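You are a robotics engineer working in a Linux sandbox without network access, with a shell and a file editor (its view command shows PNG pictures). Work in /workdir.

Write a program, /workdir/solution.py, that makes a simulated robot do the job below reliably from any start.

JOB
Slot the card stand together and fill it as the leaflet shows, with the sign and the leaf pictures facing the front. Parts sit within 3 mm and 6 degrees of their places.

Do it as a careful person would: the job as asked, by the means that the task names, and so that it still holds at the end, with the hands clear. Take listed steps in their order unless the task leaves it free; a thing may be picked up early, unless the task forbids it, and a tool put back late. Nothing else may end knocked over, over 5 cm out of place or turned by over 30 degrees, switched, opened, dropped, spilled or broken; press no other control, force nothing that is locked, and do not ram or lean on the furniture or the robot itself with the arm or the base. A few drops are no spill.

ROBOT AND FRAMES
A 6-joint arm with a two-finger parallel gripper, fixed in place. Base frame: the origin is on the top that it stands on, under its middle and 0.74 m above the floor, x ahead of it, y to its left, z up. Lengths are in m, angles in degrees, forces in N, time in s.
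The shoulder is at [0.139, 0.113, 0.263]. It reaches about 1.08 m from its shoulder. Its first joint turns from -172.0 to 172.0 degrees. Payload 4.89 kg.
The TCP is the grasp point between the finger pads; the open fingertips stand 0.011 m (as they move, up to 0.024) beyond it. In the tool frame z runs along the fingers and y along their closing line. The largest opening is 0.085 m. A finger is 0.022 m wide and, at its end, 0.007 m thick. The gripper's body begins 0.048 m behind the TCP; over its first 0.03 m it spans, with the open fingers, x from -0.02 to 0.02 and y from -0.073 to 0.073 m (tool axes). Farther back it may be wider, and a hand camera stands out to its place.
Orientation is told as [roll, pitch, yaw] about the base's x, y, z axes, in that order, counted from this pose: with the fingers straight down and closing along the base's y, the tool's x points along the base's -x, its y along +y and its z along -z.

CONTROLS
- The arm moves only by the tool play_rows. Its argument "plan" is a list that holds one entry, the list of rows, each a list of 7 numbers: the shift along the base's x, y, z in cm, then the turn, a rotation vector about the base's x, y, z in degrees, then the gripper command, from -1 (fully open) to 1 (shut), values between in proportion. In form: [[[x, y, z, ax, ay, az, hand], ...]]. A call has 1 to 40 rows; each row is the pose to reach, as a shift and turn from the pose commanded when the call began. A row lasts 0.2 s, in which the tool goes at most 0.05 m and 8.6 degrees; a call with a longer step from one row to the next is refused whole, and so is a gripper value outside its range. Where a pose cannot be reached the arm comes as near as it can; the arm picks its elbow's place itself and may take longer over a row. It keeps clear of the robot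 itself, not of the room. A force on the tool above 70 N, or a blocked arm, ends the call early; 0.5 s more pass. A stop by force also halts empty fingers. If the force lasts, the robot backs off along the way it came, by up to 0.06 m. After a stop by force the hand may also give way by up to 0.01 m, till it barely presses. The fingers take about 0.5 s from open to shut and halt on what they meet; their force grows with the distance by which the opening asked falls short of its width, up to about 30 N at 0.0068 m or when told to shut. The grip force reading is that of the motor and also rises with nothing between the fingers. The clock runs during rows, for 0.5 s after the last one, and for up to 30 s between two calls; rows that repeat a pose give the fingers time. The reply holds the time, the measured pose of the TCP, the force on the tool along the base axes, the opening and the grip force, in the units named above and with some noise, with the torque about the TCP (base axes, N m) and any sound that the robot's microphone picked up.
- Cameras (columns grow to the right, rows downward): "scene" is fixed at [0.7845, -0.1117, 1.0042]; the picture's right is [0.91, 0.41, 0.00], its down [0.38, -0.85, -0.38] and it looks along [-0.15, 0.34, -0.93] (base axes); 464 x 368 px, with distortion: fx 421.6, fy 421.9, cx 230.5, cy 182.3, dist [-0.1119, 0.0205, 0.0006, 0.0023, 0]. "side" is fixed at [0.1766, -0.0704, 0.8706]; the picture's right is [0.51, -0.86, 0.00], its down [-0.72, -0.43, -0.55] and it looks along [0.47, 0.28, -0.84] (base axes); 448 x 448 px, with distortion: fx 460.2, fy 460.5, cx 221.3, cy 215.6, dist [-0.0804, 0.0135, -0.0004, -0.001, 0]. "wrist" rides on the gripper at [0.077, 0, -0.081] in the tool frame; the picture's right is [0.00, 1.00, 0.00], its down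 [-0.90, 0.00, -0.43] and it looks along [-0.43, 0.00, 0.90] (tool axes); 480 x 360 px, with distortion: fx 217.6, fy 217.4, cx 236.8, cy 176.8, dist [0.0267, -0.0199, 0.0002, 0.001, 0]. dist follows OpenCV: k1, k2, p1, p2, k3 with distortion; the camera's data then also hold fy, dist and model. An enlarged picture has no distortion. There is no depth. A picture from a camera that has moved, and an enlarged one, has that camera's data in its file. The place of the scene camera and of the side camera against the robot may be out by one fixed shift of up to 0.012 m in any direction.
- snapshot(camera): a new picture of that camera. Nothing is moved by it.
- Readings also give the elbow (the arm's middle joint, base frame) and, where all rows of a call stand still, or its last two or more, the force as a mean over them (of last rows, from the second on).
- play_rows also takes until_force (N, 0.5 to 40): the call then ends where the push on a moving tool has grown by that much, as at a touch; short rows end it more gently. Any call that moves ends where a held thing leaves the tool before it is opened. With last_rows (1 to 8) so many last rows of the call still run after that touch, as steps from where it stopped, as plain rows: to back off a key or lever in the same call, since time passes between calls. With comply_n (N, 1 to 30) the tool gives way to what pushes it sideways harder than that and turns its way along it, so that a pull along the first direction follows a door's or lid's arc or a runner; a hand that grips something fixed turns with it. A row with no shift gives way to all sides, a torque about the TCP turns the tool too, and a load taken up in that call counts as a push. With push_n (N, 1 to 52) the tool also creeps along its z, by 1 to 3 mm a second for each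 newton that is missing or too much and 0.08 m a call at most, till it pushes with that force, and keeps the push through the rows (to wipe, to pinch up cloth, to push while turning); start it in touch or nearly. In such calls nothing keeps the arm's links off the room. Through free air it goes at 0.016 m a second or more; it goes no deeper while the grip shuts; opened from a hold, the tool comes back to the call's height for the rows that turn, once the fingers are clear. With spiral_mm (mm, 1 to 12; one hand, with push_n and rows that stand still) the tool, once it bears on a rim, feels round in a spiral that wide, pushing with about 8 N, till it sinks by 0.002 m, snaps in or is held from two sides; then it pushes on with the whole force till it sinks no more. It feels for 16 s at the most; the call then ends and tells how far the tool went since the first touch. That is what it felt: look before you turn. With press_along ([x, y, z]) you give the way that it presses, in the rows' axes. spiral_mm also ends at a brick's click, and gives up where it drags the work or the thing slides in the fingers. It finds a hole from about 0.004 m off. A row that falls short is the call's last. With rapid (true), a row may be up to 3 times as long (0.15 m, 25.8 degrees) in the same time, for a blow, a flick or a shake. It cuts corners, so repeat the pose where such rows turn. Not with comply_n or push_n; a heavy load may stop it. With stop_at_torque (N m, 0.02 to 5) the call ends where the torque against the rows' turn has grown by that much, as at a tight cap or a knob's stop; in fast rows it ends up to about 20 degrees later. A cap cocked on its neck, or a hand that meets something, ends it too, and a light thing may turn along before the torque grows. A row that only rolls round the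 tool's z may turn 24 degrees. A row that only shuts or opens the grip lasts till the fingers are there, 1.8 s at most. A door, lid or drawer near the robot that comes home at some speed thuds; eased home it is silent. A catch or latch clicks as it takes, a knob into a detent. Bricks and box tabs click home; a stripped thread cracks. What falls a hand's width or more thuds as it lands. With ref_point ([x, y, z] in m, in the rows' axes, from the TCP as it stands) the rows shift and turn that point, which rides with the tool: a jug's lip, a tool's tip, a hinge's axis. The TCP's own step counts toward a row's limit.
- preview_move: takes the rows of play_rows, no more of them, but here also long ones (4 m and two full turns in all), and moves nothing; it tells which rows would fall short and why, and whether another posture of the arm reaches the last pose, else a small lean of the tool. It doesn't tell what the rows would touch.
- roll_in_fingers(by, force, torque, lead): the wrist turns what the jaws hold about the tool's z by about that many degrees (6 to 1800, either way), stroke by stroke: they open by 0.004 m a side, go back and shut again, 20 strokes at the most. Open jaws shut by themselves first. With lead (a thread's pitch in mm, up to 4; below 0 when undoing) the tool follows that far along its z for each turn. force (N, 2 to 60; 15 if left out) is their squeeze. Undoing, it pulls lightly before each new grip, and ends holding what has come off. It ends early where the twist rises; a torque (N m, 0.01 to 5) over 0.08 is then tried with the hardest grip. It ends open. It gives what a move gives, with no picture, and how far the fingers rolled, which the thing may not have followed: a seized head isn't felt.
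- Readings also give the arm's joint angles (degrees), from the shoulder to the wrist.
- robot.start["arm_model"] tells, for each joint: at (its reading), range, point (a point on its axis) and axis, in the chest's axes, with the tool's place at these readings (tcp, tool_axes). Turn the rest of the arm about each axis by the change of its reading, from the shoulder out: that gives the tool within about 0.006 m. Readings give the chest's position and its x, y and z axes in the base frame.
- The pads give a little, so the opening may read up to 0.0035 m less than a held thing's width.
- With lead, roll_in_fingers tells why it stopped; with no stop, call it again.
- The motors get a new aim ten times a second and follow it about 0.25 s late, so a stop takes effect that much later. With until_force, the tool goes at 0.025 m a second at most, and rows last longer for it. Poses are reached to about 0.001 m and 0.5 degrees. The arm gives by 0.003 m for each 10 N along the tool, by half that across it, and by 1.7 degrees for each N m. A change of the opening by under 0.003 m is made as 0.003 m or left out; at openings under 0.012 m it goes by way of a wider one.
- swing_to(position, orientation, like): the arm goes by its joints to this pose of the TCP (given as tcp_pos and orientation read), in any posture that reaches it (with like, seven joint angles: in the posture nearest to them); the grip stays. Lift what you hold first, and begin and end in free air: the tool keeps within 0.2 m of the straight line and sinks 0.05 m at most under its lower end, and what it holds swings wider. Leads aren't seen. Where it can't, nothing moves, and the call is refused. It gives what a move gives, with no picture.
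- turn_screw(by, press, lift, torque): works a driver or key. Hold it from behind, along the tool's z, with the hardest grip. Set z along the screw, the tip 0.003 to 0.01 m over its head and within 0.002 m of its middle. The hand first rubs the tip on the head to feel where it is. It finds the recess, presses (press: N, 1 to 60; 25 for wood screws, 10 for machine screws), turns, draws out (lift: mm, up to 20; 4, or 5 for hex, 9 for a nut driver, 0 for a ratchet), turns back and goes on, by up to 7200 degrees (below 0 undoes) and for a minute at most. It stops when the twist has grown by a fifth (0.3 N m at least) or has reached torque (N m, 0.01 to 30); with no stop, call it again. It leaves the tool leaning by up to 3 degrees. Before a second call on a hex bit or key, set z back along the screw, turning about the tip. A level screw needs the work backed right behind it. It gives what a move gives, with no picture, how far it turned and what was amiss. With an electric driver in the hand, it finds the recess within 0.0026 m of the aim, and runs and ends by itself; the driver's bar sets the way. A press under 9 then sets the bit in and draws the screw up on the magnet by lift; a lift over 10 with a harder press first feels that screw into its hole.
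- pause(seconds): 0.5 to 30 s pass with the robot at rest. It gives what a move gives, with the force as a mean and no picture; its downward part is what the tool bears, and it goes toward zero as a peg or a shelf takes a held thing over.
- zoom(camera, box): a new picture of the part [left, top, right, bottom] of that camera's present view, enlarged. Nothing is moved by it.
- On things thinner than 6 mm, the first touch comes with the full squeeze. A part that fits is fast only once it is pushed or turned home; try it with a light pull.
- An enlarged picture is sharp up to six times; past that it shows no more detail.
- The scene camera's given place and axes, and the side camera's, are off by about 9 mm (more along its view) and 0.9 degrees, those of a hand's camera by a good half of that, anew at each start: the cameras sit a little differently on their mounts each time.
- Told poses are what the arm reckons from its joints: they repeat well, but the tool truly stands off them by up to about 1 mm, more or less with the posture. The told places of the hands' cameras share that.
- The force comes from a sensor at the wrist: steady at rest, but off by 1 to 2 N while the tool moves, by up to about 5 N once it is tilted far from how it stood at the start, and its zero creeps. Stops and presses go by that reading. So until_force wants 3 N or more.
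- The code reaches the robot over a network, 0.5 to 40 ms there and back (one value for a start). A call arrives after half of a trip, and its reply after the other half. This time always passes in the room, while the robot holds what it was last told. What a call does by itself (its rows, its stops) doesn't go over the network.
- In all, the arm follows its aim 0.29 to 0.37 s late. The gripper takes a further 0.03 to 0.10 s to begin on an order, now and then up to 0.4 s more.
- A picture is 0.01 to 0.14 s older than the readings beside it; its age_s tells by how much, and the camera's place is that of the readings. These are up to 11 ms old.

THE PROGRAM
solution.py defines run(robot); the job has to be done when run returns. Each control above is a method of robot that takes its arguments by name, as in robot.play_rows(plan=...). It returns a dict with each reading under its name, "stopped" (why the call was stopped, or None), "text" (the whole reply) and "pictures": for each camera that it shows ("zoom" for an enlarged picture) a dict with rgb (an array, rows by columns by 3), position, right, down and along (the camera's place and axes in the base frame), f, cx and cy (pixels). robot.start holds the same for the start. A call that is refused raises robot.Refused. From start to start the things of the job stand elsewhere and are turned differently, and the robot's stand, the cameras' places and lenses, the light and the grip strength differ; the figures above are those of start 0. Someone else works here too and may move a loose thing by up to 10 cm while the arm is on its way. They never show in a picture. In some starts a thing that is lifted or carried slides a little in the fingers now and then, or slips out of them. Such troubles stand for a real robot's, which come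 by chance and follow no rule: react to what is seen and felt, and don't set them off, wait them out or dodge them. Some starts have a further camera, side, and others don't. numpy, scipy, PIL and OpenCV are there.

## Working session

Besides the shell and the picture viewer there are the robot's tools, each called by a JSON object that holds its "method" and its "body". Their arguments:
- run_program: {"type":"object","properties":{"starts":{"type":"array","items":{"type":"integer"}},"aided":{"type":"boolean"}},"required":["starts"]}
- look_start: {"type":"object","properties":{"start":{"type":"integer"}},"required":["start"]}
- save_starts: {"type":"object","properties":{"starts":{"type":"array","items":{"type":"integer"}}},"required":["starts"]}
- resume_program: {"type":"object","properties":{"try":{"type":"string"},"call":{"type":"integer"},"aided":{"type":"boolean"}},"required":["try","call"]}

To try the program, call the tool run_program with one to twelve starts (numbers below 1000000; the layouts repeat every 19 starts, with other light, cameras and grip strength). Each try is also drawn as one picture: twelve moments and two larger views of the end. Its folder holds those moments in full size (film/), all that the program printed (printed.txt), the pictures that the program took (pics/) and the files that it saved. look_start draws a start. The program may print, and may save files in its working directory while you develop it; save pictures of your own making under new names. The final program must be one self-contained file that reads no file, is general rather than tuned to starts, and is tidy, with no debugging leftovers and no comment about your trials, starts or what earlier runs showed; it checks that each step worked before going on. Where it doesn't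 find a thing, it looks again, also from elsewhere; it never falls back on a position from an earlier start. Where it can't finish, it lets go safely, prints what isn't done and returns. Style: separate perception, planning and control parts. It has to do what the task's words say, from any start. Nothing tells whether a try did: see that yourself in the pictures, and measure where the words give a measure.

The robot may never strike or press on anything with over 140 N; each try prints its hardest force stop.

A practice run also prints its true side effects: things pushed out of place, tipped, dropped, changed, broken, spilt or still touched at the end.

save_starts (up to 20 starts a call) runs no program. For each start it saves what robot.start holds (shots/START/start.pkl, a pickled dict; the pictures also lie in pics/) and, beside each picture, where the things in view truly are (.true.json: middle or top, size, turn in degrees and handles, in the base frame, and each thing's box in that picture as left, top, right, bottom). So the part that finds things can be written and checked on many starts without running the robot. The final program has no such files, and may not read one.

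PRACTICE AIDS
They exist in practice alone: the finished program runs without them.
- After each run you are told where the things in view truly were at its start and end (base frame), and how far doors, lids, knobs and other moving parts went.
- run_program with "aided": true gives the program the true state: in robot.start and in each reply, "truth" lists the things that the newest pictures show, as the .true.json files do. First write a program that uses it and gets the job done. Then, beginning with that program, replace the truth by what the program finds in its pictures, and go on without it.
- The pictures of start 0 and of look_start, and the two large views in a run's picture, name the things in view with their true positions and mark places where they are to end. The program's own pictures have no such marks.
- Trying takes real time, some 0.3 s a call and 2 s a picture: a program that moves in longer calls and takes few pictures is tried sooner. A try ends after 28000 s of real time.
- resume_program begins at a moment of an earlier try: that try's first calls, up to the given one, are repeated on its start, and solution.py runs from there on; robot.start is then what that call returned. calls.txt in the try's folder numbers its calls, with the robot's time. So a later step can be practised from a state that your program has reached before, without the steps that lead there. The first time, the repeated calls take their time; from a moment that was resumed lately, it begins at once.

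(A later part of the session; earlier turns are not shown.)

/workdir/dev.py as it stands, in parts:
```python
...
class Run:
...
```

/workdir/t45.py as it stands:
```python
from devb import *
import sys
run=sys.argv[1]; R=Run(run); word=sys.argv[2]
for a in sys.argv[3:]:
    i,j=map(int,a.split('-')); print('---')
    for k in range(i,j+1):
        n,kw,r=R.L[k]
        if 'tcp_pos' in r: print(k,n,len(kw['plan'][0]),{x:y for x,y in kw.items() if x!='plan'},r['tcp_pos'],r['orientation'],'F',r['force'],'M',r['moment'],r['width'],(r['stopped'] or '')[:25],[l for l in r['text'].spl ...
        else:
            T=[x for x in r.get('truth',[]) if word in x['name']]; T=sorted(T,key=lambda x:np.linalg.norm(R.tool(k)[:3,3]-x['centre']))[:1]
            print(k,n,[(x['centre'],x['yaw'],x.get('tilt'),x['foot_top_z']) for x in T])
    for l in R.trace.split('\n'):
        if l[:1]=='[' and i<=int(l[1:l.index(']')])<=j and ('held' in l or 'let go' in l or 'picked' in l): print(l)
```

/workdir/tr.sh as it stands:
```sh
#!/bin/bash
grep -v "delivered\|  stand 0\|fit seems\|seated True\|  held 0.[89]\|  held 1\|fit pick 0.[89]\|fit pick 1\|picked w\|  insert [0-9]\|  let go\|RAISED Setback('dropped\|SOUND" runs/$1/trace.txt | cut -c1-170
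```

```bash
cd /workdir && cat src/3_view.py src/4_search.py | cut -c1-170 | head -c 29000
```

```text
# ======================================================================================
# Perception: pictures and model fitting
# ======================================================================================

GAMMA = 2.2
DIRECTIONS = 12
COLOURS = {  # hue from and to in degrees, saturation from and to
    "wood": (6, 58, 0.14, 0.72), "red": (-22, 12, 0.5, 1), "yellow": (35, 62, 0.6, 1),
    "green": (70, 145, 0.28, 1), "purple": (255, 325, 0.28, 1), "teal": (150, 202, 0.27, 1)}


def distance_to(mask):
    return cv2.distanceTransform((~mask).astype(np.uint8), cv2.DIST_L2, 3)


def direction_bin(normals):
    return np.round(np.arctan2(normals[..., 1], normals[..., 0]) * DIRECTIONS / np.pi).astype(int) % DIRECTIONS


def told_pose(picture):
    axes = np.array([picture["right"], picture["down"], picture["along"]], float).T
    return pose(picture["position"], Rotation.from_matrix(axes).as_rotvec())


class View:
    """A picture with its camera; a hand camera and the fingers in its way ride on a tool pose."""

    def __init__(self, picture, tool=None, camera=np.eye(4), fingers=Solid()):
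        self.tool = told_pose(picture) if tool is None else tool
        self.pose = self.tool @ camera
        self.blind = fingers.at(self.tool)
        self.rgb = np.ascontiguousarray(picture["rgb"])
        self.size = np.array(self.rgb.shape[1::-1])
        self.focal = np.array([picture["f"], picture.get("fy", picture["f"])], float)
        self.centre = np.array([picture["cx"], picture["cy"]], float)
        self.lens = np.array(picture.get("dist", np.zeros(5)), float)
        self.sought = set(COLOURS)  # the colours whose edges count
        self.stale = np.zeros((DIRECTIONS, 1, 1), np.uint8)  # for each direction, where edges don't count

    @property
    def eye(self):
        return self.pose[:3, 3]

    def pixels(self, seen):
        """Where points given in the camera's own frame lie in the picture."""
        flat = np.clip(seen[..., :2] / np.maximum(seen[..., 2:], 1e-4), -1.6, 1.6)
        if self.lens.any():
            k1, k2, p1, p2, k3 = self.lens
            x, y = flat[..., 0], flat[..., 1]
            r2 = np.minimum(x * x + y * y, 2.2)
            scale = 1 + r2 * (k1 + r2 * (k2 + r2 * k3))
            flat = np.stack([x * scale + 2 * p1 * x * y + p2 * (r2 + 2 * x * x),
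                             y * scale + 2 * p2 * x * y + p1 * (r2 + 2 * y * y)], -1)
        return flat * self.focal + self.centre

    def project(self, points):
        return self.pixels(apply(inverse(self.pose), points))

    def rays(self, pixels):
        """The lines of sight through these pixels, leaving the lens's distortion aside."""
        flat = (pixels - self.centre) / self.focal
        return unit(flat @ self.pose[:3, :2].T + self.pose[:3, 2])

    def contains(self, pixels, border=0):
        return ((pixels >= border) & (pixels <= self.size - 1 - border)).all(-1)

    def look_up(self, image, pixels):
        """The values of an image, or a stack of them, at the nearest pixels."""
        column, row = np.moveaxis(np.clip(np.round(pixels), 0, self.size - 1).astype(int), -1, 0)
        return image[..., row, column]

    @cached_property
    def hsv(self):
        return cv2.cvtColor(cv2.GaussianBlur(self.rgb.astype(np.float32) / 255, (0, 0), 0.7), cv2.COLOR_RGB2HSV)

    def coloured(self, *colours):
        """Which pixels have one of these colours."""
        hue, saturation, value = np.moveaxis(self.hsv, -1, 0)
        return np.any([((hue - first) % 360 < last - first) & (saturation >= palest) & (saturation <= deepest)
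                       for first, last, palest, deepest in map(COLOURS.get, colours)], 0) & (value > 0.1)

    @cached_property
    def edge_distances(self):
        """For each direction, the distance in pixels to the nearest edge of a coloured thing."""
        smooth = cv2.GaussianBlur(self.rgb.astype(np.float32), (0, 0), 0.8)
        slopes = np.stack([cv2.Sobel(smooth, cv2.CV_32F, 1, 0), cv2.Sobel(smooth, cv2.CV_32F, 0, 1)], -1)
        channel = (slopes ** 2).sum(-1).argmax(-1)
        slopes = np.take_along_axis(slopes, channel[..., None, None], 2)[:, :, 0]
        edges = cv2.Canny(slopes[..., 0].astype(np.int16), slopes[..., 1].astype(np.int16),
                          26, 44, L2gradient=True) > 0
        bins = direction_bin(slopes)
        edges &= distance_to(self.coloured(*self.sought)) < 2.5
        edges &= np.take_along_axis(self.stale, bins[None], 0)[0] == 0
        return np.array([distance_to(edges & ((bins - k + 1) % DIRECTIONS <= 2)) for k in range(DIRECTIONS)])

    def without(self, known, earlier=(), sought=COLOURS):
        """The same view without the edges of known things, and those that it showed earlier too."""
        view = copy.copy(self)
        vars(view).pop("edge_distances", None)
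        view.sought, view.stale = set(sought), np.zeros((DIRECTIONS, *self.rgb.shape[:2]), np.uint8)
        shown = known.only(~known.solid.hides(known.points + 0.3 * MM * known.normals.sum(1), self.eye))
        shown = shown.only(self.contains(self.project(shown.points)))
        starts, ends = (self.project(shown.points + way * shown.tangents).round().astype(int).tolist()
                        for way in (-3 * MM, 3 * MM))
        for start, end, direction in zip(starts, ends, direction_bin(self.across(shown.points, shown.tangents)[1])):
            for near in (-1, 0, 1):
                cv2.line(view.stale[(direction + near) % DIRECTIONS], start, end, 1, 3)
        for old in earlier:
            if np.less(gap(old.pose, self.pose), [4 * MM, 2 * DEG]).all():
                sights = self.eye + 0.4 * self.rays(np.indices(self.size).T)
                view.stale |= old.look_up(old.edge_distances, old.project(sights)) < 2
        return view

    def segments(self, zone, count):
        """The end points of the boldest straight edges in front of a zone."""
        found = [cv2.createLineSegmentDetector().detect(self.rgb[..., channel].copy())[0] for channel in (0, 2)]
        ends = np.concatenate([np.zeros((0, 1, 4))] + [lines for lines in found if lines is not None]).reshape(-1, 2, 2)
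        runs = ends[:, 1] - ends[:, 0]
        normals, lengths = unit(runs @ [[0, 1], [-1, 0]]), np.linalg.norm(runs, axis=1)
        pixels = np.linspace(ends[:, 0], ends[:, 1], 9)
        fresh = (self.sees(pixels) & (self.edge_misses(pixels, normals) < 2)).mean(0) > 0.5
        fresh &= (lengths > 12) & zone.hides(self.eye + self.rays(ends.mean(1)), self.eye)
        image = np.log(np.moveaxis(self.rgb, 2, 0) + 20.0)
        rises = (self.look_up(image, pixels + 2 * normals) - self.look_up(image, pixels - 2 * normals)).mean(1)
        boldness = abs(rises).max(0) * np.sqrt(lengths)
        return ends[fresh][np.argsort(-boldness[fresh])[:count]]

    def edge_misses(self, pixels, normals):
        """The distance from each pixel to the nearest edge with about that normal."""
        column, row = np.moveaxis(np.clip(np.round(pixels), 0, self.size - 1).astype(int), -1, 0)
        return self.edge_distances[direction_bin(normals), row, column]

    @cached_property
    def open_sight(self):
        """Which pixels look past the robot."""
        coarse = grid(np.arange(3, self.size[1], 6), np.arange(3, self.size[0], 6))[:, ::-1]
        hidden = self.blind.hides(self.eye + self.rays(coarse), self.eye).reshape(len(np.unique(coarse[:, 1])), -1)
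        hidden = cv2.dilate(hidden.astype(np.uint8), np.ones((3, 3)))
        return cv2.resize(hidden, tuple(self.size), interpolation=cv2.INTER_NEAREST) == 0

    def sees(self, pixels):
        return self.contains(pixels, 2) & self.look_up(self.open_sight, pixels)

    def scale(self, points):
        """Pixels to a metre at these points."""
        return self.focal[0] / np.maximum(apply(inverse(self.pose), points)[..., 2], 1e-3)

    def across(self, points, tangents):
        """The pixels of edge points and the edges' normals in the picture."""
        pixels = self.project(points)
        along = unit(self.project(points + 0.1 * MM * tangents) - pixels)
        return pixels, np.stack([-along[..., 1], along[..., 0]], -1)

    def visible(self, shape, others=Solid()):
        """Which of a placed shape's edge points show as edges of their own."""
        pixels, normals = self.across(shape.points, shape.tangents)
        sight = unit(self.eye - shape.points)
        squareness = np.einsum("nfk,nk->nf", shape.normals, sight)
        facing = squareness > 0
        widths = abs(np.einsum("nfk,nk->nf", self.project(shape.points[:, None] + shape.spans)
                               - pixels[:, None], normals))
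        crowded = ((widths < 3) & (facing.all(1)[:, None] | (facing & (squareness < 0.08)))).any(1)
        end_on = abs((shape.tangents * sight).sum(1)) > 0.992
        shown = facing.any(1) & ~crowded & ~end_on & self.contains(pixels, 4)
        lifted = shape.points[shown] + 0.3 * MM * shape.normals[shown].sum(1)
        shown[shown] = ~Solid.union([shape.solid, others, self.blind]).hides(lifted, self.eye)
        return shown

    def find_edges(self, pixels, normals, reach):
        """Offsets along the normals to the nearest clear edge within reach; NaN if there is none."""
        spacing, flank = 0.5, 5
        half = int(np.ceil(reach / spacing)) + flank + 1
        offsets = spacing * np.arange(-half, half + 1)
        line = pixels[:, None] + offsets[:, None] * normals[:, None]
        along = np.stack([normals[:, 1], -normals[:, 0]], -1)[:, None]
        image = self.rgb.astype(np.float32)
        profile = np.mean([cv2.remap(image, (line + k * along).astype(np.float32), None,
                                     cv2.INTER_LINEAR, borderMode=cv2.BORDER_REPLICATE)
                           for k in (-1, 0, 1)], 0)
        slope = np.linalg.norm(gaussian_filter1d(profile, 1.6, axis=1, order=1), axis=2) / spacing
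        peaks = (slope >= np.roll(slope, 1, 1)) & (slope > np.roll(slope, -1, 1))
        peaks &= (slope > 3) & (abs(offsets) <= reach)
        merit = peaks * np.sqrt(slope) * np.exp(-(offsets / reach) ** 2)
        best = np.clip(merit.argmax(1), flank, 2 * half - flank)
        window = best[:, None] + np.arange(-flank, flank + 1)
        light = (profile[np.arange(len(best))[:, None], window] / 255) ** GAMMA
        step = light[:, -1] - light[:, 0]
        risen = np.einsum("nsc,nc->ns", light - light[:, :1], step) / ((step ** 2).sum(1)[:, None] + 1e-9)
        correction = spacing * (flank + 0.5 - np.clip(risen, -0.2, 1.2).sum(1))
        return np.where(peaks.any(1), offsets[best] + np.clip(correction, -1, 1), np.nan)


@dataclass
class Fit:
    """A fitted pose and how well the pictures bear it out."""
    pose: np.ndarray
    support: float  # the share of the visible edge points that lie on edges
    count: int  # how many these are
    merit: float  # grows with each point that lies closely on an edge, falls with each that doesn't

    @classmethod
    def judged(cls, frame, errors, directions):
        """The fit with these errors, in units of their noise. Each direction of edge counts alike."""
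        errors = np.nan_to_num(abs(errors), nan=9)
        weights = np.minimum(16 / np.bincount(directions)[directions], 1)
        return cls(frame, weights @ (errors < 2.5) / max(weights.sum(), 1), int((errors < 2.5).sum()),
                   weights @ (np.exp(-errors ** 2 / 4) - 0.4))


@dataclass
class Match:
    """Edge points of a shape, and the pixels of the edges that were found for them in a view."""
    view: View
    edges: Shape
    targets: np.ndarray
    normals: np.ndarray
    noise: np.ndarray
    windows: np.ndarray

    def misses(self, part, camera):
        pixels = self.view.pixels(apply(inverse(camera) @ part, self.edges.points))
        return ((pixels - self.targets) * self.normals).sum(1)


def adjust(shape, views, arrange, spread, others=Solid(), reaches=(3 * MM, 1.5 * MM), slack=0.1 * MM):
    """Find the parameters that lay a shape's edges on those in the views.

    arrange(parameters, view) gives the poses of the shape and of the camera. The parameters
    begin at zero and are expected within `spread`. Edges are sought within each of the `reaches`
    in turn, and last within the `slack` by which model and views may disagree.
    Returns the parameters and the fit.
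    """
    spread, slack = np.asarray(spread, float), np.hypot(slack, 0.12 * shape.radius)
    parameters = np.zeros(len(spread))
    left, directions = np.zeros(0), np.zeros(0, int)

    def misses(values):
        return np.concatenate([match.misses(*arrange(values, match.view)) for match in matches])

    for reach in (*reaches, 0):
        matches = []
        for view in views:
            part, view.pose = arrange(parameters, view)
            placed = shape.at(part)
            shown = view.visible(placed, others)
            if shown.any():
                edges = shape.only(shown).seen_from(apply(inverse(part), view.eye))
                placed = edges.at(part)
                pixels, normals = view.across(placed.points, placed.tangents)
                scale = view.scale(placed.points)
                window = max(2.5, max(reach, 2.5 * slack) * np.median(scale))
                targets = pixels + view.find_edges(pixels, normals, window)[:, None] * normals
                matches.append(Match(view, edges, targets, normals,
                                     np.hypot(0.35, slack * scale), np.full(len(scale), window)))
        if not matches:
            break
        noise = np.concatenate([match.noise for match in matches])
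        windows = np.concatenate([match.windows for match in matches])
        for narrowing in (1, 0.7, 0.5, 0.5):
            errors = misses(parameters)
            found = np.isfinite(errors)
            slopes = np.stack([(misses(parameters + 1e-5 * axis) - errors) / 1e-5
                               for axis in np.eye(len(spread))], 1)[found]
            limit = np.maximum(3.5 * noise, 1.5 * narrowing * windows)[found]
            weights = np.maximum(1 - (errors[found] / limit) ** 2, 0) ** 2 / noise[found] ** 2 / 4
            parameters -= np.linalg.solve(slopes.T * weights @ slopes + np.diag(spread ** -2),
                                          slopes.T * weights @ errors[found] + parameters / spread ** 2)
        left = misses(parameters) / noise
        directions = np.concatenate([match.edges.directions for match in matches])
    for view in views:
        part, view.pose = arrange(parameters, view)
    return parameters, Fit.judged(part, left, directions)


def fit_pose(shape, guess, views, spread, **options):
    """Refine a shape's pose; spread is the leeway along and about the shape's own axes."""
    def arrange(values, view):
        return guess @ pose(values[:3], values[3:]), view.pose

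    return adjust(shape, views, arrange, spread, **options)[1]


# ======================================================================================
# Perception: searching
# ======================================================================================

def spread_out(shape, count):
    """That many of a shape's edge points, far from one another."""
    chosen, distances = [], np.linalg.norm(shape.points - shape.points.mean(0), axis=1)
    for _ in range(min(count, len(shape.points))):
        chosen.append(distances.argmax())
        away = np.linalg.norm(shape.points - shape.points[chosen[-1]], axis=1)
        distances = away if len(chosen) == 1 else np.minimum(distances, away)
    return shape.only(chosen)


def edge_scores(shape, frames, views, tolerance):
    """How well the shape's edges meet edges in the views at each of these poses, from 0 to 1."""
    scores = [np.zeros(0)]
    for first in range(0, len(frames), 4000):
        batch = frames[first:first + 4000]
        turns = batch[:, :3, :3].transpose(0, 2, 1)
        scores.append(agreement(shape.points @ turns + batch[:, None, :3, 3], shape.tangents @ turns, views, tolerance))
    return np.concatenate(scores)


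def agreement(points, tangents, views, tolerance):
    """How well each row of edge points meets edges in the views, from 0 to 1."""
    total = seen = 0
    for view in views:
        pixels, normals = view.across(points, tangents)
        misses = view.edge_misses(pixels, normals)
        shown = view.sees(pixels)
        total = total + (shown / (1 + (misses / (1 + tolerance * view.scale(points))) ** 2)).sum(1)
        seen = seen + shown.sum(1)
    return total / np.maximum(seen, points.shape[1] * max(len(views) - 1, 1))


def best_distinct(frames, scores, count, distance, angle):
    """The best-scoring poses, leaving out any that is close to a better one."""
    chosen, scores = [], scores.copy()
    while len(chosen) < count and len(scores) and scores.max() > 0:
        best = frames[scores.argmax()]
        chosen.append(best)
        near = np.linalg.norm(frames[:, :3, 3] - best[:3, 3], axis=1) < distance
        alike = np.einsum("nij,ij->n", frames[:, :3, :3], best[:3, :3]) > 1 + 2 * np.cos(angle)
        scores[near & alike] = 0
    return chosen


def plane_scores(views, colours, plane, places, tolerance):
    """For places on a plane, how well an edge in each direction meets edges of these colours."""
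    points = apply(plane, places)
    angles = np.pi * np.arange(DIRECTIONS) / DIRECTIONS
    total, seen = np.zeros((DIRECTIONS, len(points)), np.float32), np.zeros(len(points), np.float32)
    for view in views:
        pixels = view.project(points)
        shown = view.sees(pixels)
        pixels, limits = pixels[shown], 1 + tolerance * view.scale(points[shown])
        runs = [view.project(points[shown] + 0.1 * MM * axis) - pixels for axis in plane[:3, :2].T]
        normals = (np.cos(angles)[:, None, None] * runs[0] + np.sin(angles)[:, None, None] * runs[1]) @ [[0, 1], [-1, 0]]
        misses = np.maximum(view.edge_misses(pixels, normals), view.look_up(distance_to(view.coloured(*colours)), pixels) - 1)
        total[:, shown] += 1 / (1 + (misses / limits) ** 2)
        seen += shown
    return total / np.maximum(seen, 1)


def search_ground(shape, colours, views, grounds, extent, yaws, count, cell=3 * MM):
    """The likeliest poses of a shape that rests on one of the planes, within +-extent on it.

    Every place and yaw is scored by the shape's level upper edges; the best are scored again
    without rounding.
    """
    upper = shape.only((shape.normals[..., 2].max(1) > 0.99) & (abs(shape.tangents[:, 2]) < 0.01))
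    probes = spread_out(upper, 36)
    heights = probes.points[:, 2].round(3)
    border = int(np.linalg.norm(probes.points[:, :2], axis=1).max() / cell) + 2
    xs, ys = (steps(reach + border * cell, cell) for reach in extent)
    frames, rough = [], []
    for ground in grounds:
        maps = {height: plane_scores(views, colours, ground, grid(xs, ys, [height]), cell).reshape(-1, len(xs), len(ys))
                for height in set(heights)}
        for yaw in yaws:
            turned = pose(turn=[0, 0, yaw])
            shifts = np.round(apply(turned, probes.points)[:, :2] / cell).astype(int) + border
            score = sum(maps[height][direction, i:len(xs) - 2 * border + i, j:len(ys) - 2 * border + j]
                        for (i, j), height, direction
                        in zip(shifts, heights, direction_bin(probes.tangents @ turned[:2, :3].T)))
            i, j = np.nonzero(score >= np.maximum(cv2.dilate(score, np.ones((3, 3))), 0.35 * len(heights)))
            found = np.repeat(turned[None], len(i), 0)
            found[:, 0, 3], found[:, 1, 3] = xs[i + border], ys[j + border]
            frames.append(ground @ found)
            rough.append(score[i, j])
    frames = np.concatenate(frames)[np.argsort(-np.concatenate(rough))[:3000]]
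    scores = edge_scores(spread_out(upper, 90), frames, views, 0.6 * cell)
    return best_distinct(frames, scores, count, 12 * MM, 15 * DEG)


def lines_in_space(views, zone, known, count):
    """Poses along those straight edges in a zone, and off the known solid, on which the views agree best."""
    planes = [(view, view.rays(view.segments(zone, 70))) for view in views]
    found = [np.zeros((0, 2, 3))]
    for (first, rays), (second, others) in itertools.permutations(planes, 2):
        normals = unit(np.cross(others[:, 0], others[:, 1]))
        slants = np.einsum("mk,nek->mne", normals, rays)
        depths = (normals @ (second.eye - first.eye))[:, None, None] / np.where(abs(slants) < 0.1, 1e-6, slants)
        ends = (first.eye + depths[..., None] * rays).reshape(-1, 2, 3)
        ends = ends[(zone.clearance(ends) < 0).all(1)]
        found.append(ends[known.clearance(ends.mean(1)) > 1.5 * MM])
    ends = np.concatenate(found)
    runs = (ends[:, 1] - ends[:, 0]) * np.sign((ends[:, 1] - ends[:, 0]) @ [0.8, 0.5, 0.3])[:, None]
    lengths = np.linalg.norm(runs, axis=1)
    scores = agreement(np.linspace(ends[:, 0], ends[:, 1], 9, axis=1), unit(runs)[:, None], views, 0)
    scores *= np.minimum(lengths / 0.06, 1) ** 0.25 * (lengths < 0.15)
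    best = np.argsort(-scores)[:20 * count]
    frames = np.array([frame_along(ends[i].mean(0), unit(runs[i])) for i in best]).reshape(-1, 4, 4)
    return best_distinct(frames, scores[best], count, 10 * MM, 10 * DEG)


def search_space(kind, views, zone, known, count):
    """The likeliest poses of a part that rests in any way in a zone, on its floor or on the known solid.

    Each point of a face's outline is laid on each straight edge in sight and rolled about it.
    """
    lines = lines_in_space(views, zone, known, 30)
    eye = np.mean([view.eye for view in views], 0)
    rolls = np.array([pose(turn=[angle, 0, 0]) for angle in np.arange(0, 360, 5) * DEG])
    frames, scores = [np.zeros((0, 4, 4))], [np.zeros(0)]
    for face in (-1,) if kind.symmetric else (-1, 1):
        anchors, probes = spread_out(kind.outline(face), 90), spread_out(kind.outline(face), 14)
        mounts = np.array([inverse(frame_along(point, way * tangent)) for way in (-1, 1)
                           for point, tangent in zip(anchors.points, anchors.tangents)])
        mounts = (rolls[:, None] @ mounts).reshape(-1, 4, 4)
        for line in lines:
            tried = line @ mounts
            tried = tried[(tried[:, :3, 1] * (eye - tried[:, :3, 3])).sum(1) * face > 0]
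            tried = tried[(zone.clearance(probes.points @ tried[:, :3, :3].transpose(0, 2, 1)
                                          + tried[:, None, :3, 3]) < 0).all(1)]
            tried = tried[np.argsort(-edge_scores(probes, tried, views, 3 * MM))[:150]]
            frames.append(tried)
            scores.append(edge_scores(anchors, tried, views, 2 * MM))
    return best_distinct(np.concatenate(frames), np.concatenate(scores), count, 5 * MM, 8 * DEG)


def best_nearby(shape, guess, changes, views, others, tolerance, count=1):
    """Among small changes of a guessed pose, those whose visible edges best meet the views'."""
    frames, scores = guess @ changes, np.zeros(len(changes))
    for view in views:
        shown = shape.only(view.visible(shape.at(guess), others))
        for direction in set(shown.directions):
            probes = spread_out(shown.only(shown.directions == direction), 30)
            scores += edge_scores(probes, frames, [view], tolerance) * min(len(probes.points), 16)
    return best_distinct(frames, scores, count, 2 * MM, 2 * DEG) or [guess]


NUDGES = np.array([pose([x, y, 0], [0, 0, yaw])
                   for x, y, yaw in grid(steps(6 * MM, 1 * MM), steps(4 * MM, 0.8 * MM), steps(3 * DEG, 1 * DEG))])


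def fit_resting(shape, guess, views, spread, others=Solid(), slack=0.2 * MM):
    """Fit a shape that rests within some millimetres of the guess; spread is told in level axes."""
    level = levelled(guess)
    tilt = inverse(level) @ guess
    starts = [level] + best_nearby(shape.at(tilt), level, NUDGES, views, others, 0.7 * MM)
    reaches = (5 * MM, 2.5 * MM) if spread[2] > 5 * MM else (2.2 * MM,)
    fits = [fit_pose(shape.at(tilt), start, views, spread, others=others, reaches=reaches, slack=slack)
            for start in starts]
    best = max(fits, key=lambda fit: fit.merit - 2 * gap(level, fit.pose)[0] / spread[0])
    return replace(best, pose=best.pose @ tilt)


def fit_all(shape, guesses, views, spread, **options):
    """The fits from all these guesses, the best first."""
    fits = [fit_resting(shape, guess, views, spread, **options) for guess in guesses]
    return sorted(fits, key=lambda fit: -fit.support * min(fit.count, 120))


def calibrate(shape, views, sightings):
    """The hand camera's pose on the tool, and the fit of the level shape that tells it.

    `sightings` are the shape's poses as each of the views has it. They give the first estimate,
    which the edges in the views then refine.
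    """
    level = levelled(sightings[0])
    on_tool = inverse(views[0].tool) @ views[0].pose
    seen = [inverse(view.pose) @ sighting for view, sighting in zip(views, sightings)]
    corners = grid([-0.05, 0.05], [-0.05, 0.05], [0])
    spread = np.array([20 * MM] * 3 + [3 * DEG] + [8 * MM] * 3 + [1 * DEG] * 3)

    def poses(values):
        return level @ pose(values[:3], [0, 0, values[3]]), on_tool @ pose(values[4:7], values[7:])

    def misses(values):
        part, camera = poses(values)
        apart = [apply(view.tool @ camera @ frame, corners) - apply(part, corners) for view, frame in zip(views, seen)]
        return np.r_[np.ravel(apart) / MM, values / spread]

    def arrange(values, view):
        part, camera = poses(rough + values)
        return part, view.tool @ camera

    rough = least_squares(misses, np.zeros(len(spread)), x_scale=spread).x
    values, fit = adjust(shape, views, arrange, spread, slack=0.12 * MM)
    return poses(rough + values)[1], fit


@lru_cache
def face_points(kind):
    """Points spread over a part's front and back face, clear of its rim and of its holder."""
    length, thickness, height = kind.size
    points = grid(steps(length / 2, 2 * MM), [0], np.arange(HOLDER_HEIGHT + 6 * MM, height, 2 * MM))
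    inside = [kind.shape.solid.clearance(points + shift) < 1e-6 for shift in 7 * MM * grid([-1, 1], [0], [-1, 1])]
    return [points[np.all(inside, 0)] + [0, side * (thickness / 2 + 0.2 * MM), 0] for side in (-1, 1)]


@dataclass
class Face:
    """What a broad face shows: the share of each colour, and how much print stands out on it."""
    colours: dict
    contrast: float
    view: View


def read_faces(kind, frame, views, others):
    """The front and the back face, each from the view that shows most of it; None if none does."""
    faces = []
    for side, points in zip((-1, 1), face_points(kind)):
        points, face, most = apply(frame, points), None, 0
        for view in views:
            pixels = view.project(points)
            squareness = unit(view.eye - points) @ frame[:3, 1] * side
            shown = view.sees(pixels) & (squareness > 0.15) & ~others.hides(points, view.eye)
            area = (shown * squareness * view.scale(points) ** 2).sum()
            if shown.mean() > 0.3 and area > most:
                dark, pale = np.percentile(view.look_up(view.rgb.min(2), pixels[shown]), [12, 88])
                colours = {name: view.look_up(view.coloured(name), pixels[shown]).mean() for name in COLOURS}
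                face, most = Face(colours, (pale - dark) / (pale + dark + 30), view), area
        faces.append(face)
    return faces


# ======================================================================================
# Perception: recognising the kit
# ======================================================================================

ALL_ROUND = np.arange(-180, 180, 3) * DEG
ON_THE_TABLE = [4 * MM, 4 * MM, 1 * MM, 0.15 * DEG, 0.15 * DEG, 3 * DEG]
IN_A_HOLDER = [4 * MM, 4 * MM, 1 * MM, 1 * DEG, 0.3 * DEG, 3 * DEG]
UNCALIBRATED = [10 * MM, 10 * MM, 10 * MM, 1.2 * DEG, 1.2 * DEG, 4 * DEG]
ANYHOW = [4 * MM] * 3 + [4 * DEG] * 3
IN_THE_FINGERS = [3 * MM, 1.2 * MM, 3 * MM, 0.05 * DEG, 3 * DEG, 0.5 * DEG]
PRINT_CONTRAST = 0.25
LEAF_TIPS = MM * np.vstack([grid([-26, -23, -20], [-7.5], [59, 62, 65]), grid([19, 23, 27], [-7.5], [45, 48])])
LOOKOUT_REACH = 0.2
JOLTS = np.array([pose(*np.split(way * jolt, 2)) for jolt in np.diag(ANYHOW) for way in (-1, 1)])
PAD = pose([0, 0, 13 * MM])
SLIDES = np.array([PAD @ pose([x, 0, z], [0, pitch, 0]) @ inverse(PAD) for x, z, pitch in
                   grid(steps(7 * MM, 1 * MM), steps(3 * MM, 1.5 * MM), steps(15 * DEG, 1 * DEG))])


def spot_base(shape, view):
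    """Where a fixed camera's picture of the whole table may show the base, the likeliest first."""
    table = pose([0.55, 0, 10 * MM])
    guesses = search_ground(shape, ["wood"], [view], [table], (0.55, 0.9), ALL_ROUND, 12, cell=4 * MM)
    fits = [fit_pose(shape, guess, [view], [10 * MM, 10 * MM, 2 * MM, 0.01, 0.01, 0.08], reaches=(10 * MM,))
            for guess in guesses]
    frames, scores = np.array([fit.pose for fit in fits]), np.array([fit.support * fit.count for 
```

```bash
cd /workdir && python t45.py 027_start44 rail 384-394; grep -n "missed\|== plain rail 4\|DROP\|MOVE" runs/027_start44/trace.txt | head -20
```

```text
---
384 zoom [([0.383, -0.249, 0.077], -49.0, 90, [0.009, 0.145])]
385 play_rows 11 {} [0.4279, -0.2506, 0.2299] [-0.1, 14.1, -3.7] F [0.3, 0.4, 1.2] M [-0.03, 0.0, 0.01] 0.0159  []
386 zoom [([0.383, -0.249, 0.077], -49.0, 90, [0.009, 0.145])]
387 play_rows 37 {} [0.2949, -0.2748, 0.2211] [73.7, 88.3, -87.8] F [-0.8, -1.3, -4.3] M [0.3, -0.58, 0.23] 0.0281  []
388 zoom [([0.383, -0.249, 0.077], -49.0, 90, [0.009, 0.145])]
389 play_rows 6 {} [0.2949, -0.2749, 0.2211] [73.4, 88.2, -88.0] F [-0.4, -1.2, -4.3] M [0.31, -0.58, 0.25] 0.0281  []
390 play_rows 30 {'until_force': 8} [0.2949, -0.2748, 0.2211] [73.4, 88.2, -88.0] F [-0.8, -1.2, -4.4] M [0.33, -0.6, 0.21] 0.0281  []
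391 play_rows 6 {} [0.2949, -0.2748, 0.2211] [73.4, 88.2, -88.0] F [-0.4, -1.5, -4.3] M [0.32, -0.58, 0.28] 0.0281  []
392 play_rows 3 {} [0.2949, -0.2748, 0.221] [73.4, 88.2, -88.0] F [-0.5, -1.4, -4.4] M [0.32, -0.6, 0.25] 0.0  []
393 play_rows 3 {} [0.2949, -0.2748, 0.221] [73.4, 88.2, -88.0] F [-0.4, -1.2, -4.5] M [0.32, -0.6, 0.24] 0.0159  []
394 play_rows 3 {} [0.295, -0.2748, 0.221] [73.4, 88.2, -88.0] F [-0.4, -1.5, -4.3] M [0.31, -0.58, 0.27] 0.0159  []
[392]   let go 0.0 c=[ 381.15 -250.28   78.72] up=[-1.    0.03  0.  ] yaw=-75 [-0.5, -1.4, -4.4]
22:[45] DROP right stepped side 12 14 [ 644.8 -316.5  259.3]
55:[111] DROP sign rail 19 19 [ 593.  -348.8  260.9]
62:[135]   MOVE ('sign rail', 'faces', 6, 'slants', 45, 15, 'area', 284, 'c=[229.88 -27.57  29.96] up=[0. 0. 1.] yaw=0') 3s
84:[189] DROP plain rail 1 9 19 [ 446.6 -182.4  260.4]
126:[266] == plain rail 4 [ 0.  0. 64.] 0
129:[274] DROP plain rail 4 14 19 [ 602.2 -198.   260.7]
136:[302]   MOVE ('plain rail 4', 'faces', 6, 'slants', 45, 45, 'area', 488, 'c=[-220.05 -118.43   68.15] up=[1. 0. 0.] yaw=60') 5s
137:[302] == plain rail 4 [-17.   0.   1.] 135
143:[326] == plain rail 4 [-12.   0.  64.] 0
145:[332] pick RAISED Setback('the fingers missed the plain rail 4')
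146:[332] install RAISED Setback('the fingers missed the plain rail 4')
150:[346] == plain rail 4 [-12.   0.  64.] 0
152:[352] pick RAISED Setback('the fingers missed the plain rail 4')
153:[352] install RAISED Setback('the fingers missed the plain rail 4')
157:[366] == plain rail 4 [-12.   0.  64.] 0
159:[372] pick RAISED Setback('the fingers missed the plain rail 4')
160:[372] install RAISED Setback('the fingers missed the plain rail 4')
164:[386] == plain rail 4 [-12.   0.  64.] 0
166:[392] pick RAISED Setback('the fingers missed the plain rail 4')
167:[392] install RAISED Setback('the fingers missed the plain rail 4')
```

```bash
cd /workdir && cat > t49.py <<'E'
from devb import *
import sys
R=Run(sys.argv[1])
for k in map(int,sys.argv[2:]):
    n,kw,r=R.L[k]; print(k,n,r['text'][:1200]); print({x:y for x,y in r.items() if x not in('text','pictures','truth')}); print(kw['plan'][0][-1])
E
python t49.py 027_start44 387 390; sed -n 126,150p runs/027_start44/trace.txt | cut -c1-200; sed -n 255,406p src/4_search.py
```

```text
387 play_rows clock: 854.9
tcp_pos: [0.2949, -0.2748, 0.2211]
orientation: [73.7, 88.3, -87.8]
force: [-0.8, -1.3, -4.3]
moment: [0.3, -0.58, 0.23]
width: 0.0281
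finger_force: 0.1
joint angles: [-111.5, 18.4, 0.0, 132.6, 61.8, 40.0, -1.1]
elbow: [0.0171, -0.1281, 0.6661]
out of reach, approached as far as the arm can: row 32 (row 32: the arm would meet the robot's body; short by 0.026 m and 3.0 degrees)
joints allow a turn about the tool's z of: [170.0, -170.0]
chest position: [0.0001, 0.0, 0.263]
chest axes: [[1.0, 0.0, 0.0], [0.0, 1.0, 0.0], [0.0, 0.0, 1.0]]
{'stopped': None, 'clock': 854.9, 'tcp_pos': [0.2949, -0.2748, 0.2211], 'orientation': [73.7, 88.3, -87.8], 'force': [-0.8, -1.3, -4.3], 'moment': [0.3, -0.58, 0.23], 'width': 0.0281, 'finger_force': 0.1, 'joint angles': [-111.5, 18.4, 0.0, 132.6, 61.8, 40.0, -1.1], 'elbow': [0.0171, -0.1281, 0.6661], 'out of reach, approached as far as the arm can': "row 32 (row 32: the arm would meet the robot's body; short by 0.026 m and 3.0 degrees)", "joints allow a turn about the tool's z of": [170.0, -170.0], 'chest position': [0.0001, 0.0, 0.263], 'chest axes': [[1.0, 0.0, 0.0], [0.0, 1.0, 0.0], [0.0, 0.0, 1.0]]}
[-13.483016995106928, -2.389097478214813, -13.895988404220654, 101.44477989777324, 11.034895296779847, -128.74208283335298, 0.3411764705882354]
390 play_rows clock: 856.9
tcp_pos: [0.2949, -0.2748, 0.2211]
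orientation: [73.4, 88.2, -88.0]
force: [-0.8, -1.2, -4.4]
moment: [0.33, -0.6, 0.21]
width: 0.0281
finger_force: 0.1
joint angles: [-111.5, 18.4, 0.0, 132.6, 61.8, 40.0, -1.1]
elbow: [0.0171, -0.1281, 0.6661]
out of reach, approached as far as the arm can: row 1 (row 1: the arm would meet the robot's body; short by 0.005 m and 0.0 degrees)
joints allow a turn about the tool's z of: [170.0, -170.0]
chest position: [0.0001, 0.0, 0.263]
chest axes: [[1.0, 0.0, 0.0], [0.0, 1.0, 0.0], [0.0, 0.0, 1.0]]
{'stopped': None, 'clock': 856.9, 'tcp_pos': [0.2949, -0.2748, 0.2211], 'orientation': [73.4, 88.2, -88.0], 'force': [-0.8, -1.2, -4.4], 'moment': [0.33, -0.6, 0.21], 'width': 0.0281, 'finger_force': 0.1, 'joint angles': [-111.5, 18.4, 0.0, 132.6, 61.8, 40.0, -1.1], 'elbow': [0.0171, -0.1281, 0.6661], 'out of reach, approached as far as the arm can': "row 1 (row 1: the arm would meet the robot's body; short by 0.005 m and 0.0 degrees)", "joints allow a turn about the tool's z of": [170.0, -170.0], 'chest position': [0.0001, 0.0, 0.263], 'chest axes': [[1.0, 0.0, 0.0], [0.0, 1.0, 0.0], [0.0, 0.0, 1.0]]}
[5.346680470235881, 1.568383935062878, -13.034866916286294, 1.6225671825669434, 0.0358644767401431, -2.2687479758199816, 0.3411764705882354]
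[266] == plain rail 4 [ 0.  0. 64.] 0
[268]     fit pick 0.95/63/15 
[273]   picked w 0.0059 [ 0.38 -0.35  0.14 -0.   -0.04 -0.08]
[274] DROP plain rail 4 14 19 [ 602.2 -198.   260.7]
[276] install RAISED Setback('dropped')
[276]   let go 0.0 c=[ 602.38 -198.18  225.92] up=[-0.01 -0.    1.  ] yaw=-44 [1.1, -0.5, 0.7]
[284]    find_fallen plain rail 4 None  7s
[290]    find_fallen plain rail 4 None  8s
[296]    find_fallen plain rail 4 0.95/270/18 c=[ 510.25 -104.42   40.23] up=[-0.    0.01 -1.  ] yaw=-44 10s
[302]    refit_fallen plain rail 4 1.00/358/23 c=[ 510.02 -104.18   40.26] up=[ 0.  0. -1.] yaw=-45 2s
[302]   MOVE ('plain rail 4', 'faces', 6, 'slants', 45, 45, 'area', 488, 'c=[-220.05 -118.43   68.15] up=[1. 0. 0.] yaw=60') 5s
[302] == plain rail 4 [-17.   0.   1.] 135
[304]     fit pick 0.93/97/15 
[309]   picked w 0.0059 [ 2.17  0.6  -1.    0.   -0.15  0.  ]
[311]   held 0.94/41/17 1 [-1.06 -0.5   1.54  0.05 -1.11 -0.05]
[317]   let go 0.0059 c=[ 384.58 -248.77   78.93] up=[ 1. -0. -0.] yaw=122 [1.4, 0.4, 3.5]
[326]    refit_fallen plain rail 4 0.99/378/25 c=[ 383.43 -248.14   78.59] up=[-1.  0. -0.] yaw=-16 2s
[326] == plain rail 4 [-12.   0.  64.] 0
[328]     fit pick 0.96/72/21 
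[332] pick RAISED Setback('the fingers missed the plain rail 4')
[332] install RAISED Setback('the fingers missed the plain rail 4')
[332]   let go 0.0 c=[ 381.53 -250.16   78.46] up=[-1.    0.03  0.  ] yaw=-74 [0.3, -1.4, -4.7]
[340]    find_fallen plain rail 4 0.92/351/20 c=[ 383.46 -248.22   77.97] up=[-1.  0. -0.] yaw=-41 9s
[346]    refit_fallen plain rail 4 0.98/379/24 c=[ 383.51 -248.19   78.77] up=[-1.  0. -0.] yaw=-24 2s
[346] == plain rail 4 [-12.   0.  64.] 0
PAD = pose([0, 0, 13 * MM])
SLIDES = np.array([PAD @ pose([x, 0, z], [0, pitch, 0]) @ inverse(PAD) for x, z, pitch in
                   grid(steps(7 * MM, 1 * MM), steps(3 * MM, 1.5 * MM), steps(15 * DEG, 1 * DEG))])


def spot_base(shape, view):
    """Where a fixed camera's picture of the whole table may show the base, the likeliest first."""
    table = pose([0.55, 0, 10 * MM])
    guesses = search_ground(shape, ["wood"], [view], [table], (0.55, 0.9), ALL_ROUND, 12, cell=4 * MM)
    fits = [fit_pose(shape, guess, [view], [10 * MM, 10 * MM, 2 * MM, 0.01, 0.01, 0.08], reaches=(10 * MM,))
            for guess in guesses]
    frames, scores = np.array([fit.pose for fit in fits]), np.array([fit.support * fit.count for fit in fits])
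    return best_distinct(frames, scores, 3, 0.1, np.pi)


def find_stand(bench, views, near, extent, spread=ON_THE_TABLE, held=Solid()):
    """The fit of the stand within some distance of a level pose, or None."""
    shape = bench.stand()
    grounds = [raised(near, lift) for lift in steps(1.5 * spread[2], 5 * MM)]
    guesses = search_ground(shape, ["wood"], views, grounds, (extent, extent), ALL_ROUND, 8) if extent else [near]
    fits = fit_all(shape, guesses, views, spread, others=held)
    least = 0.7 if bench.placed else 0.86
    return next((fit for fit in fits if fit.support > least and fit.count > 70), None)


def recognise(bench, part, frame, views, others):
    """The pose of a thing of the part's shape, turned to suit its print; None if it isn't that part."""
    kind = part.kind
    faces = read_faces(kind, frame, views, others)
    shares = {name: max([face.colours[name] for face in faces if face], default=0) for name in COLOURS}
    if shares[part.colour] < (0.12 if part.printed else 0.5) or (not part.printed and shares["teal"] > 0.15):
        return None
    if not part.printed:
        backward = kind.symmetric and frame[:3, 0] @ bench.base[:3, 0] < 0
        return kind.turned_over(frame, 2) if backward else frame
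    front, back = (PRINT_CONTRAST if face is None else face.contrast for face in faces)
    frame, face = (frame, faces[0]) if front > back else (kind.turned_over(frame, 2), faces[1])
    if kind is not BOX or face is None:
        return frame
    return max([frame, kind.turned_over(frame, 1)], key=lambda way: face.view.look_up(
        face.view.coloured(part.colour), face.view.project(apply(way, LEAF_TIPS))).mean())


def rests(bench, kind, frame, others, tolerance):
    """Whether a part at this pose touches the ground or the other things, and sinks into neither."""
    inner = np.mean(face_points(kind), 0)[::7]
    points = apply(frame, np.vstack([kind.shape.points, inner]))
    lowest = min(bench.altitudes(points, 3 * MM).min(), others.clearance(points).min())
    sunk = (others.clearance(apply(frame, inner)) < 0).mean()
    return abs(lowest) < tolerance and sunk < 0.1


def upright_guesses(part, views, near, others):
    """Poses at which a part may stand upright near a level pose, clear of other things."""
    kind = part.kind
    yaws = ALL_ROUND[abs(ALL_ROUND) <= np.pi / 2] if kind.symmetric else ALL_ROUND
    guesses = search_ground(kind.exposed, part.rim_colours, views, [near], (LOOKOUT_REACH,) * 2, yaws, 16)
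    return [guess for guess in guesses if others.clearance(apply(guess, face_points(kind)[0])).min() > 0][:8]


def find_delivered(bench, part, views, near):
    """The pose of a part that stands in its holder near a level pose, or None."""
    known = bench.things(part)
    guesses = upright_guesses(part, [view.without(known) for view in views], near, known.solid)
    fits = fit_all(part.kind.exposed, guesses, views, IN_A_HOLDER, others=known.solid)
    poses = (recognise(bench, part, fit.pose, views, known.solid)
             for fit in fits if fit.support > 0.7 and fit.count > 55)
    return next((frame for frame in poses if frame is not None), None)


def settled(bench, kind, frame, others):
    """A pose squared to the nearest level one, and lowered or raised to where the part would rest."""
    axis = abs(frame[2, :3]).argmax()
    turn = np.cross(frame[:3, axis] * np.sign(frame[2, axis]), [0, 0, 1])
    middle = apply(frame, kind.middle)
    level = pose(middle, unit(turn) * np.arcsin(np.linalg.norm(turn))) @ pose(-middle) @ frame
    points = apply(level, kind.shape.points)
    lifts = steps(15 * MM, 1 * MM)
    free = [lift for lift in lifts[lifts + bench.altitudes(points).min() > -0.5 * MM]
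            if others.clearance(points + [0, 0, lift]).min() > -1 * MM]
    return raised(level, min(free, default=0))


def fit_fallen(bench, part, guesses, views, reaches):
    """The best fit of a part that lies in any way, from these guesses; None if none is that part.

    The best is jolted and fitted again for as long as that gives a better one.
    """
    kind, others = part.kind, bench.things(part).solid
    centred, middle = kind.shape.at(pose(-kind.middle)), pose(kind.middle)

    def improved(best, guesses, reaches):
        fits = [fit_pose(centred, guess @ middle, views, ANYHOW, others=others, reaches=reaches, slack=0.3 * MM)
                for guess in guesses]
        for fit in sorted(fits, key=lambda fit: -fit.merit):
            frame = fit.pose @ inverse(middle)
            if fit.merit > (0 if best is None else best.merit + 0.3) and rests(bench, kind, frame, others, 3.5 * MM):
                frame = recognise(bench, part, frame, views, others)
                if frame is not None:
                    return replace(fit, pose=frame)
        return None

    best, better = None, improved(None, guesses, reaches)
    while better:
        best = better
        starts = [settled(bench, kind, best.pose, others)] + list(best.pose @ middle @ JOLTS @ inverse(middle))
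        better = improved(best, starts, (3 * MM, 1.5 * MM))
    return best if best and best.support > 0.65 and best.count > 60 else None


def find_fallen(bench, part, views, near):
    """The fit of a part that stands or lies in any way near a level pose, or None."""
    known = bench.things(part)
    fresh = [view.without(known, bench.first_views, part.rim_colours) for view in views]
    zone = Solid.box([-LOOKOUT_REACH, -LOOKOUT_REACH, -13 * MM], [LOOKOUT_REACH, LOOKOUT_REACH, 0.28]).at(near)
    lying = [guess for guess in search_space(part.kind, fresh, zone, known.solid, 100)
             if rests(bench, part.kind, guess, known.solid, 12 * MM)]
    upright = upright_guesses(part, [view.without(known) for view in views], near, known.solid)
    seats = [bench.base @ other.seat for other in bench.parts if other.kind is part.kind and other not in bench.placed]
    return fit_fallen(bench, part, lying[:20] + upright[:4] + seats, views, (5 * MM, 3 * MM, 1.5 * MM))


def refit_fallen(bench, part, frame, views):
    """The fit of a part in closer views, which also tell a rail's top from its foot; or None."""
    ways = [frame, part.kind.turned_over(frame, 1)] if part.kind is RAIL else [frame]
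    return fit_fallen(bench, part, [way @ jolt for way in ways for jolt in [np.eye(4), *JOLTS[:6]]], views, (3 * MM, 1.5 * MM))


def seems_seated(bench, part, views):
    """Whether a part that was let go at its seat shows there, rather than stuck above it or aside."""
    seat, others = bench.base @ part.seat, bench.things(part).solid
    fits = [fit_resting(part.shape, raised(seat, lift), views, IN_A_HOLDER, others) for lift in (0, 6 * MM, 12 * MM)]
    best = max(fits, key=lambda fit: fit.merit + 3 * bench.is_seated(part, fit.pose))
    return best.support > 0.72 and bench.is_seated(part, best.pose)


def fit_held(part, held, views):
    """The fit of a held part in the tool's frame; `held` is where it last was in that frame."""
    shape, tool = part.shape.at(held), views[0].tool
    guesses = [tool]
    for sag in np.arange(0, 32 * MM, 7.5 * MM):
        guesses += best_nearby(shape, raised(tool, -sag), SLIDES, views, Solid(), 0.5 * MM, count=4)
    fits = [fit_pose(shape, guess, views, IN_THE_FINGERS, reaches=(1.8 * MM, 0.8 * MM)) for guess in guesses]

    def credit(fit):
        slide = inverse(tool @ PAD) @ fit.pose @ PAD
        sag = -(tool[:3, :3] @ slide[:3, 3])[2]
        askew = np.sqrt(max(slide[:3, 3] @ slide[:3, 3] - max(sag, 0) ** 2, 0))
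        return fit.merit - 0.5 * np.log1p(np.array([sag / (2 * MM), askew / MM, turn_of(slide)[1] / DEG]) ** 2).sum()

    best = max(fits, key=credit)
    return replace(best, pose=inverse(tool) @ best.pose @ held)
```

```bash
cd /workdir && ./tr.sh 027_start46 | sed -n '/yellow/,$p' | head -50; cat t44.py
```

```text
[251] == yellow card box [33.  0. 85.] 8
[259] DROP yellow card box 6 15 [936.7 260.7 256.4]
[269]    find_fallen yellow card box 0.98/353/21 c=[914.   304.25  25.72] up=[-0.   -0.97 -0.23] yaw=2 8s
[277]    refit_fallen yellow card box 0.96/551/22 c=[913.67 304.2   26.73] up=[ 0.   -0.97 -0.22] yaw=2 3s
[277]   MOVE None 54s
[277]   SHOVE ('[ 886.94  353.86   46.65  -90.44 -135.16  -15.95]', array([ 26.7 , -64.71,   0.  ]))
[287]    find_fallen yellow card box 0.75/245/11 c=[935.32 255.83  29.  ] up=[ 0.05 -1.   -0.02] yaw=11 9s
[295]    refit_fallen yellow card box 0.78/417/14 c=[934.04 260.01  31.43] up=[-0.   -1.    0.01] yaw=-169 4s
[295]   MOVE None 49s
[295]   SHOVE ('[962.   213.98  52.29 138.9  -92.94  24.49]', array([-13.35,  32.35,   0.  ]))
[305]    find_fallen yellow card box 0.89/386/18 c=[914.76 278.62  31.28] up=[ 0. -1.  0.] yaw=33 9s
[313]    refit_fallen yellow card box 0.97/509/23 c=[914.58 278.55  31.63] up=[ 0. -1.  0.] yaw=33 2s
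[313]   MOVE None 38s
[313]   SHOVE ('[ 898.91  338.4    58.18  149.6  -100.1     0.  ]', array([ 26.7 , -64.71,   0.  ]))
[323]    find_fallen yellow card box 0.80/210/16 c=[927.53 223.57  26.04] up=[ 0.   -0.98  0.22] yaw=7 8s
[331]    refit_fallen yellow card box 0.74/409/11 c=[932.21 224.19  26.33] up=[-0.   -0.98  0.21] yaw=7 5s
[331]   MOVE ('green card box', 'faces', 15, 'slants', 0, 0, 'area', 351, 'c=[-220.64 -117.43   39.48] up=[0. 0. 1.] yaw=-0') 42s
[331] == green card box [11.  0. 84.] 0
[357]    refit_fallen green card box 0.98/353/24 c=[540.77 112.16  48.87] up=[-0.  0.  1.] yaw=0 2s
[357]   MOVE ('yellow card box', 'edges', 78, 'slants', 12, 0, 'area', 117, 'c=[179.62 -28.61   7.98] up=[ 0. -1.  0.] yaw=-0') 12s
[357] == yellow card box [  2. -16.  39.] 90
[383]    refit_fallen yellow card box 0.98/518/24 c=[939.6  202.07  17.9 ] up=[ 0. -1.  0.] yaw=0 2s
[383]   MOVE ('yellow card box', 'edges', 78, 'slants', 0, 0, 'area', 117, 'c=[179.62 -28.61   7.98] up=[ 0. -1.  0.] yaw=-0') 10s
[383] == yellow card box [  2. -16.  39.] 90
[409]    refit_fallen yellow card box 1.00/520/24 c=[941.17 202.03  18.07] up=[-0. -1.  0.] yaw=-0 2s
[409] install RAISED Setback("the yellow card box isn't upright yet")
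[409]   MOVE ('yellow card box', 'edges', 78, 'slants', 0, 0, 'area', 117, 'c=[179.62 -28.61   7.98] up=[ 0. -1.  0.] yaw=-0') 10s
[409] == yellow card box [  2. -16.  39.] 90
[435]    refit_fallen yellow card box 0.98/518/25 c=[941.5  201.82  17.98] up=[ 0. -1.  0.] yaw=-0 2s
[435]   MOVE ('yellow card box', 'edges', 78, 'slants', 0, 0, 'area', 117, 'c=[179.62 -28.61   7.98] up=[ 0. -1.  0.] yaw=-0') 10s
[435] == yellow card box [  2. -16.  39.] 90
[461]    refit_fallen yellow card box 0.99/519/24 c=[941.52 201.25  18.02] up=[-0. -1.  0.] yaw=-0 2s
[461]   MOVE ('yellow card box', 'edges', 78, 'slants', 0, 0, 'area', 117, 'c=[179.62 -28.61   7.98] up=[ 0. -1.  0.] yaw=-0') 10s
[461] == yellow card box [  2. -16.  39.] 90
[487]    refit_fallen yellow card box 0.99/519/24 c=[940.93 202.1   17.96] up=[-0. -1.  0.] yaw=1 2s
[487]   MOVE ('yellow card box', 'edges', 78, 'slants', 0, 0, 'area', 117, 'c=[179.62 -28.61   7.98] up=[ 0. -1.  0.] yaw=-0') 11s
[487] == yellow card box [  2. -16.  39.] 90
[513]    refit_fallen yellow card box 0.99/519/24 c=[940.46 201.62  17.96] up=[-0. -1.  0.] yaw=0 2s
[513]   MOVE ('yellow card box', 'edges', 78, 'slants', 0, 0, 'area', 117, 'c=[179.62 -28.61   7.98] up=[ 0. -1.  0.] yaw=-0') 10s
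[513] == yellow card box [  2. -16.  39.] 90
[539]    refit_fallen yellow card box 0.99/519/24 c=[940.87 201.55  17.97] up=[-0. -1.  0.] yaw=-0 2s
[539]   MOVE ('yellow card box', 'edges', 78, 'slants', 0, 0, 'area', 117, 'c=[179.62 -28.61   7.98] up=[ 0. -1.  0.] yaw=-0') 9s
[539] == yellow card box [  2. -16.  39.] 90
[565]    refit_fallen yellow card box 0.98/518/22 c=[941.59 202.18  18.16] up=[-0. -1.  0.] yaw=0 2s
[565] install RAISED Setback("the yellow card box isn't upright yet")
[565]   MOVE ('yellow card box', 'edges', 78, 'slants', 0, 0, 'area', 117, 'c=[179.62 -28.61   7.98] up=[ 0. -1.  0.] yaw=-0') 9s
[565] == yellow card box [  2. -16.  39.] 90
[591]    refit_fallen yellow card box 0.99/519/24 c=[941.3  201.76  17.95] up=[ 0. -1.  0.] yaw=0 2s
[591]   MOVE ('yellow card box', 'edges', 78, 'slants', 0, 0, 'area', 117, 'c=[179.62 -28.61   7.98] up=[ 0. -1.  0.] yaw=-0') 9s
[591] == yellow card box [  2. -16.  39.] 90
from devb import *
import sys
run=sys.argv[1]; R=Run(run); K=Kinematics(R.L[0][2]); d=[d for d in dumped(run) if not d['arg']][-1]; b,p=bench_of(R,d)
room=Room(K,b,p); fr=p.pose
print([ (s*1000).round() for s in room.spots], room.low, room.high)
for g,pl in itertools.islice(room.moves(fr,ON_END),30):
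    t=time.time(); o=list(itertools.islice(room.options(pl,UPRIGHT),24))
    n=[len(list(itertools.islice(room.places(a,gg),12))) for gg,a in o[:4]]
    print(round(slant(fr@g.tool)/DEG),apply(inverse(b.mat)@pl,p.kind.middle)*1000,pl[2,:3],len(o),n,room.seat_grasp(pl) is not None,round(time.time()-t,1),flush=True)
```

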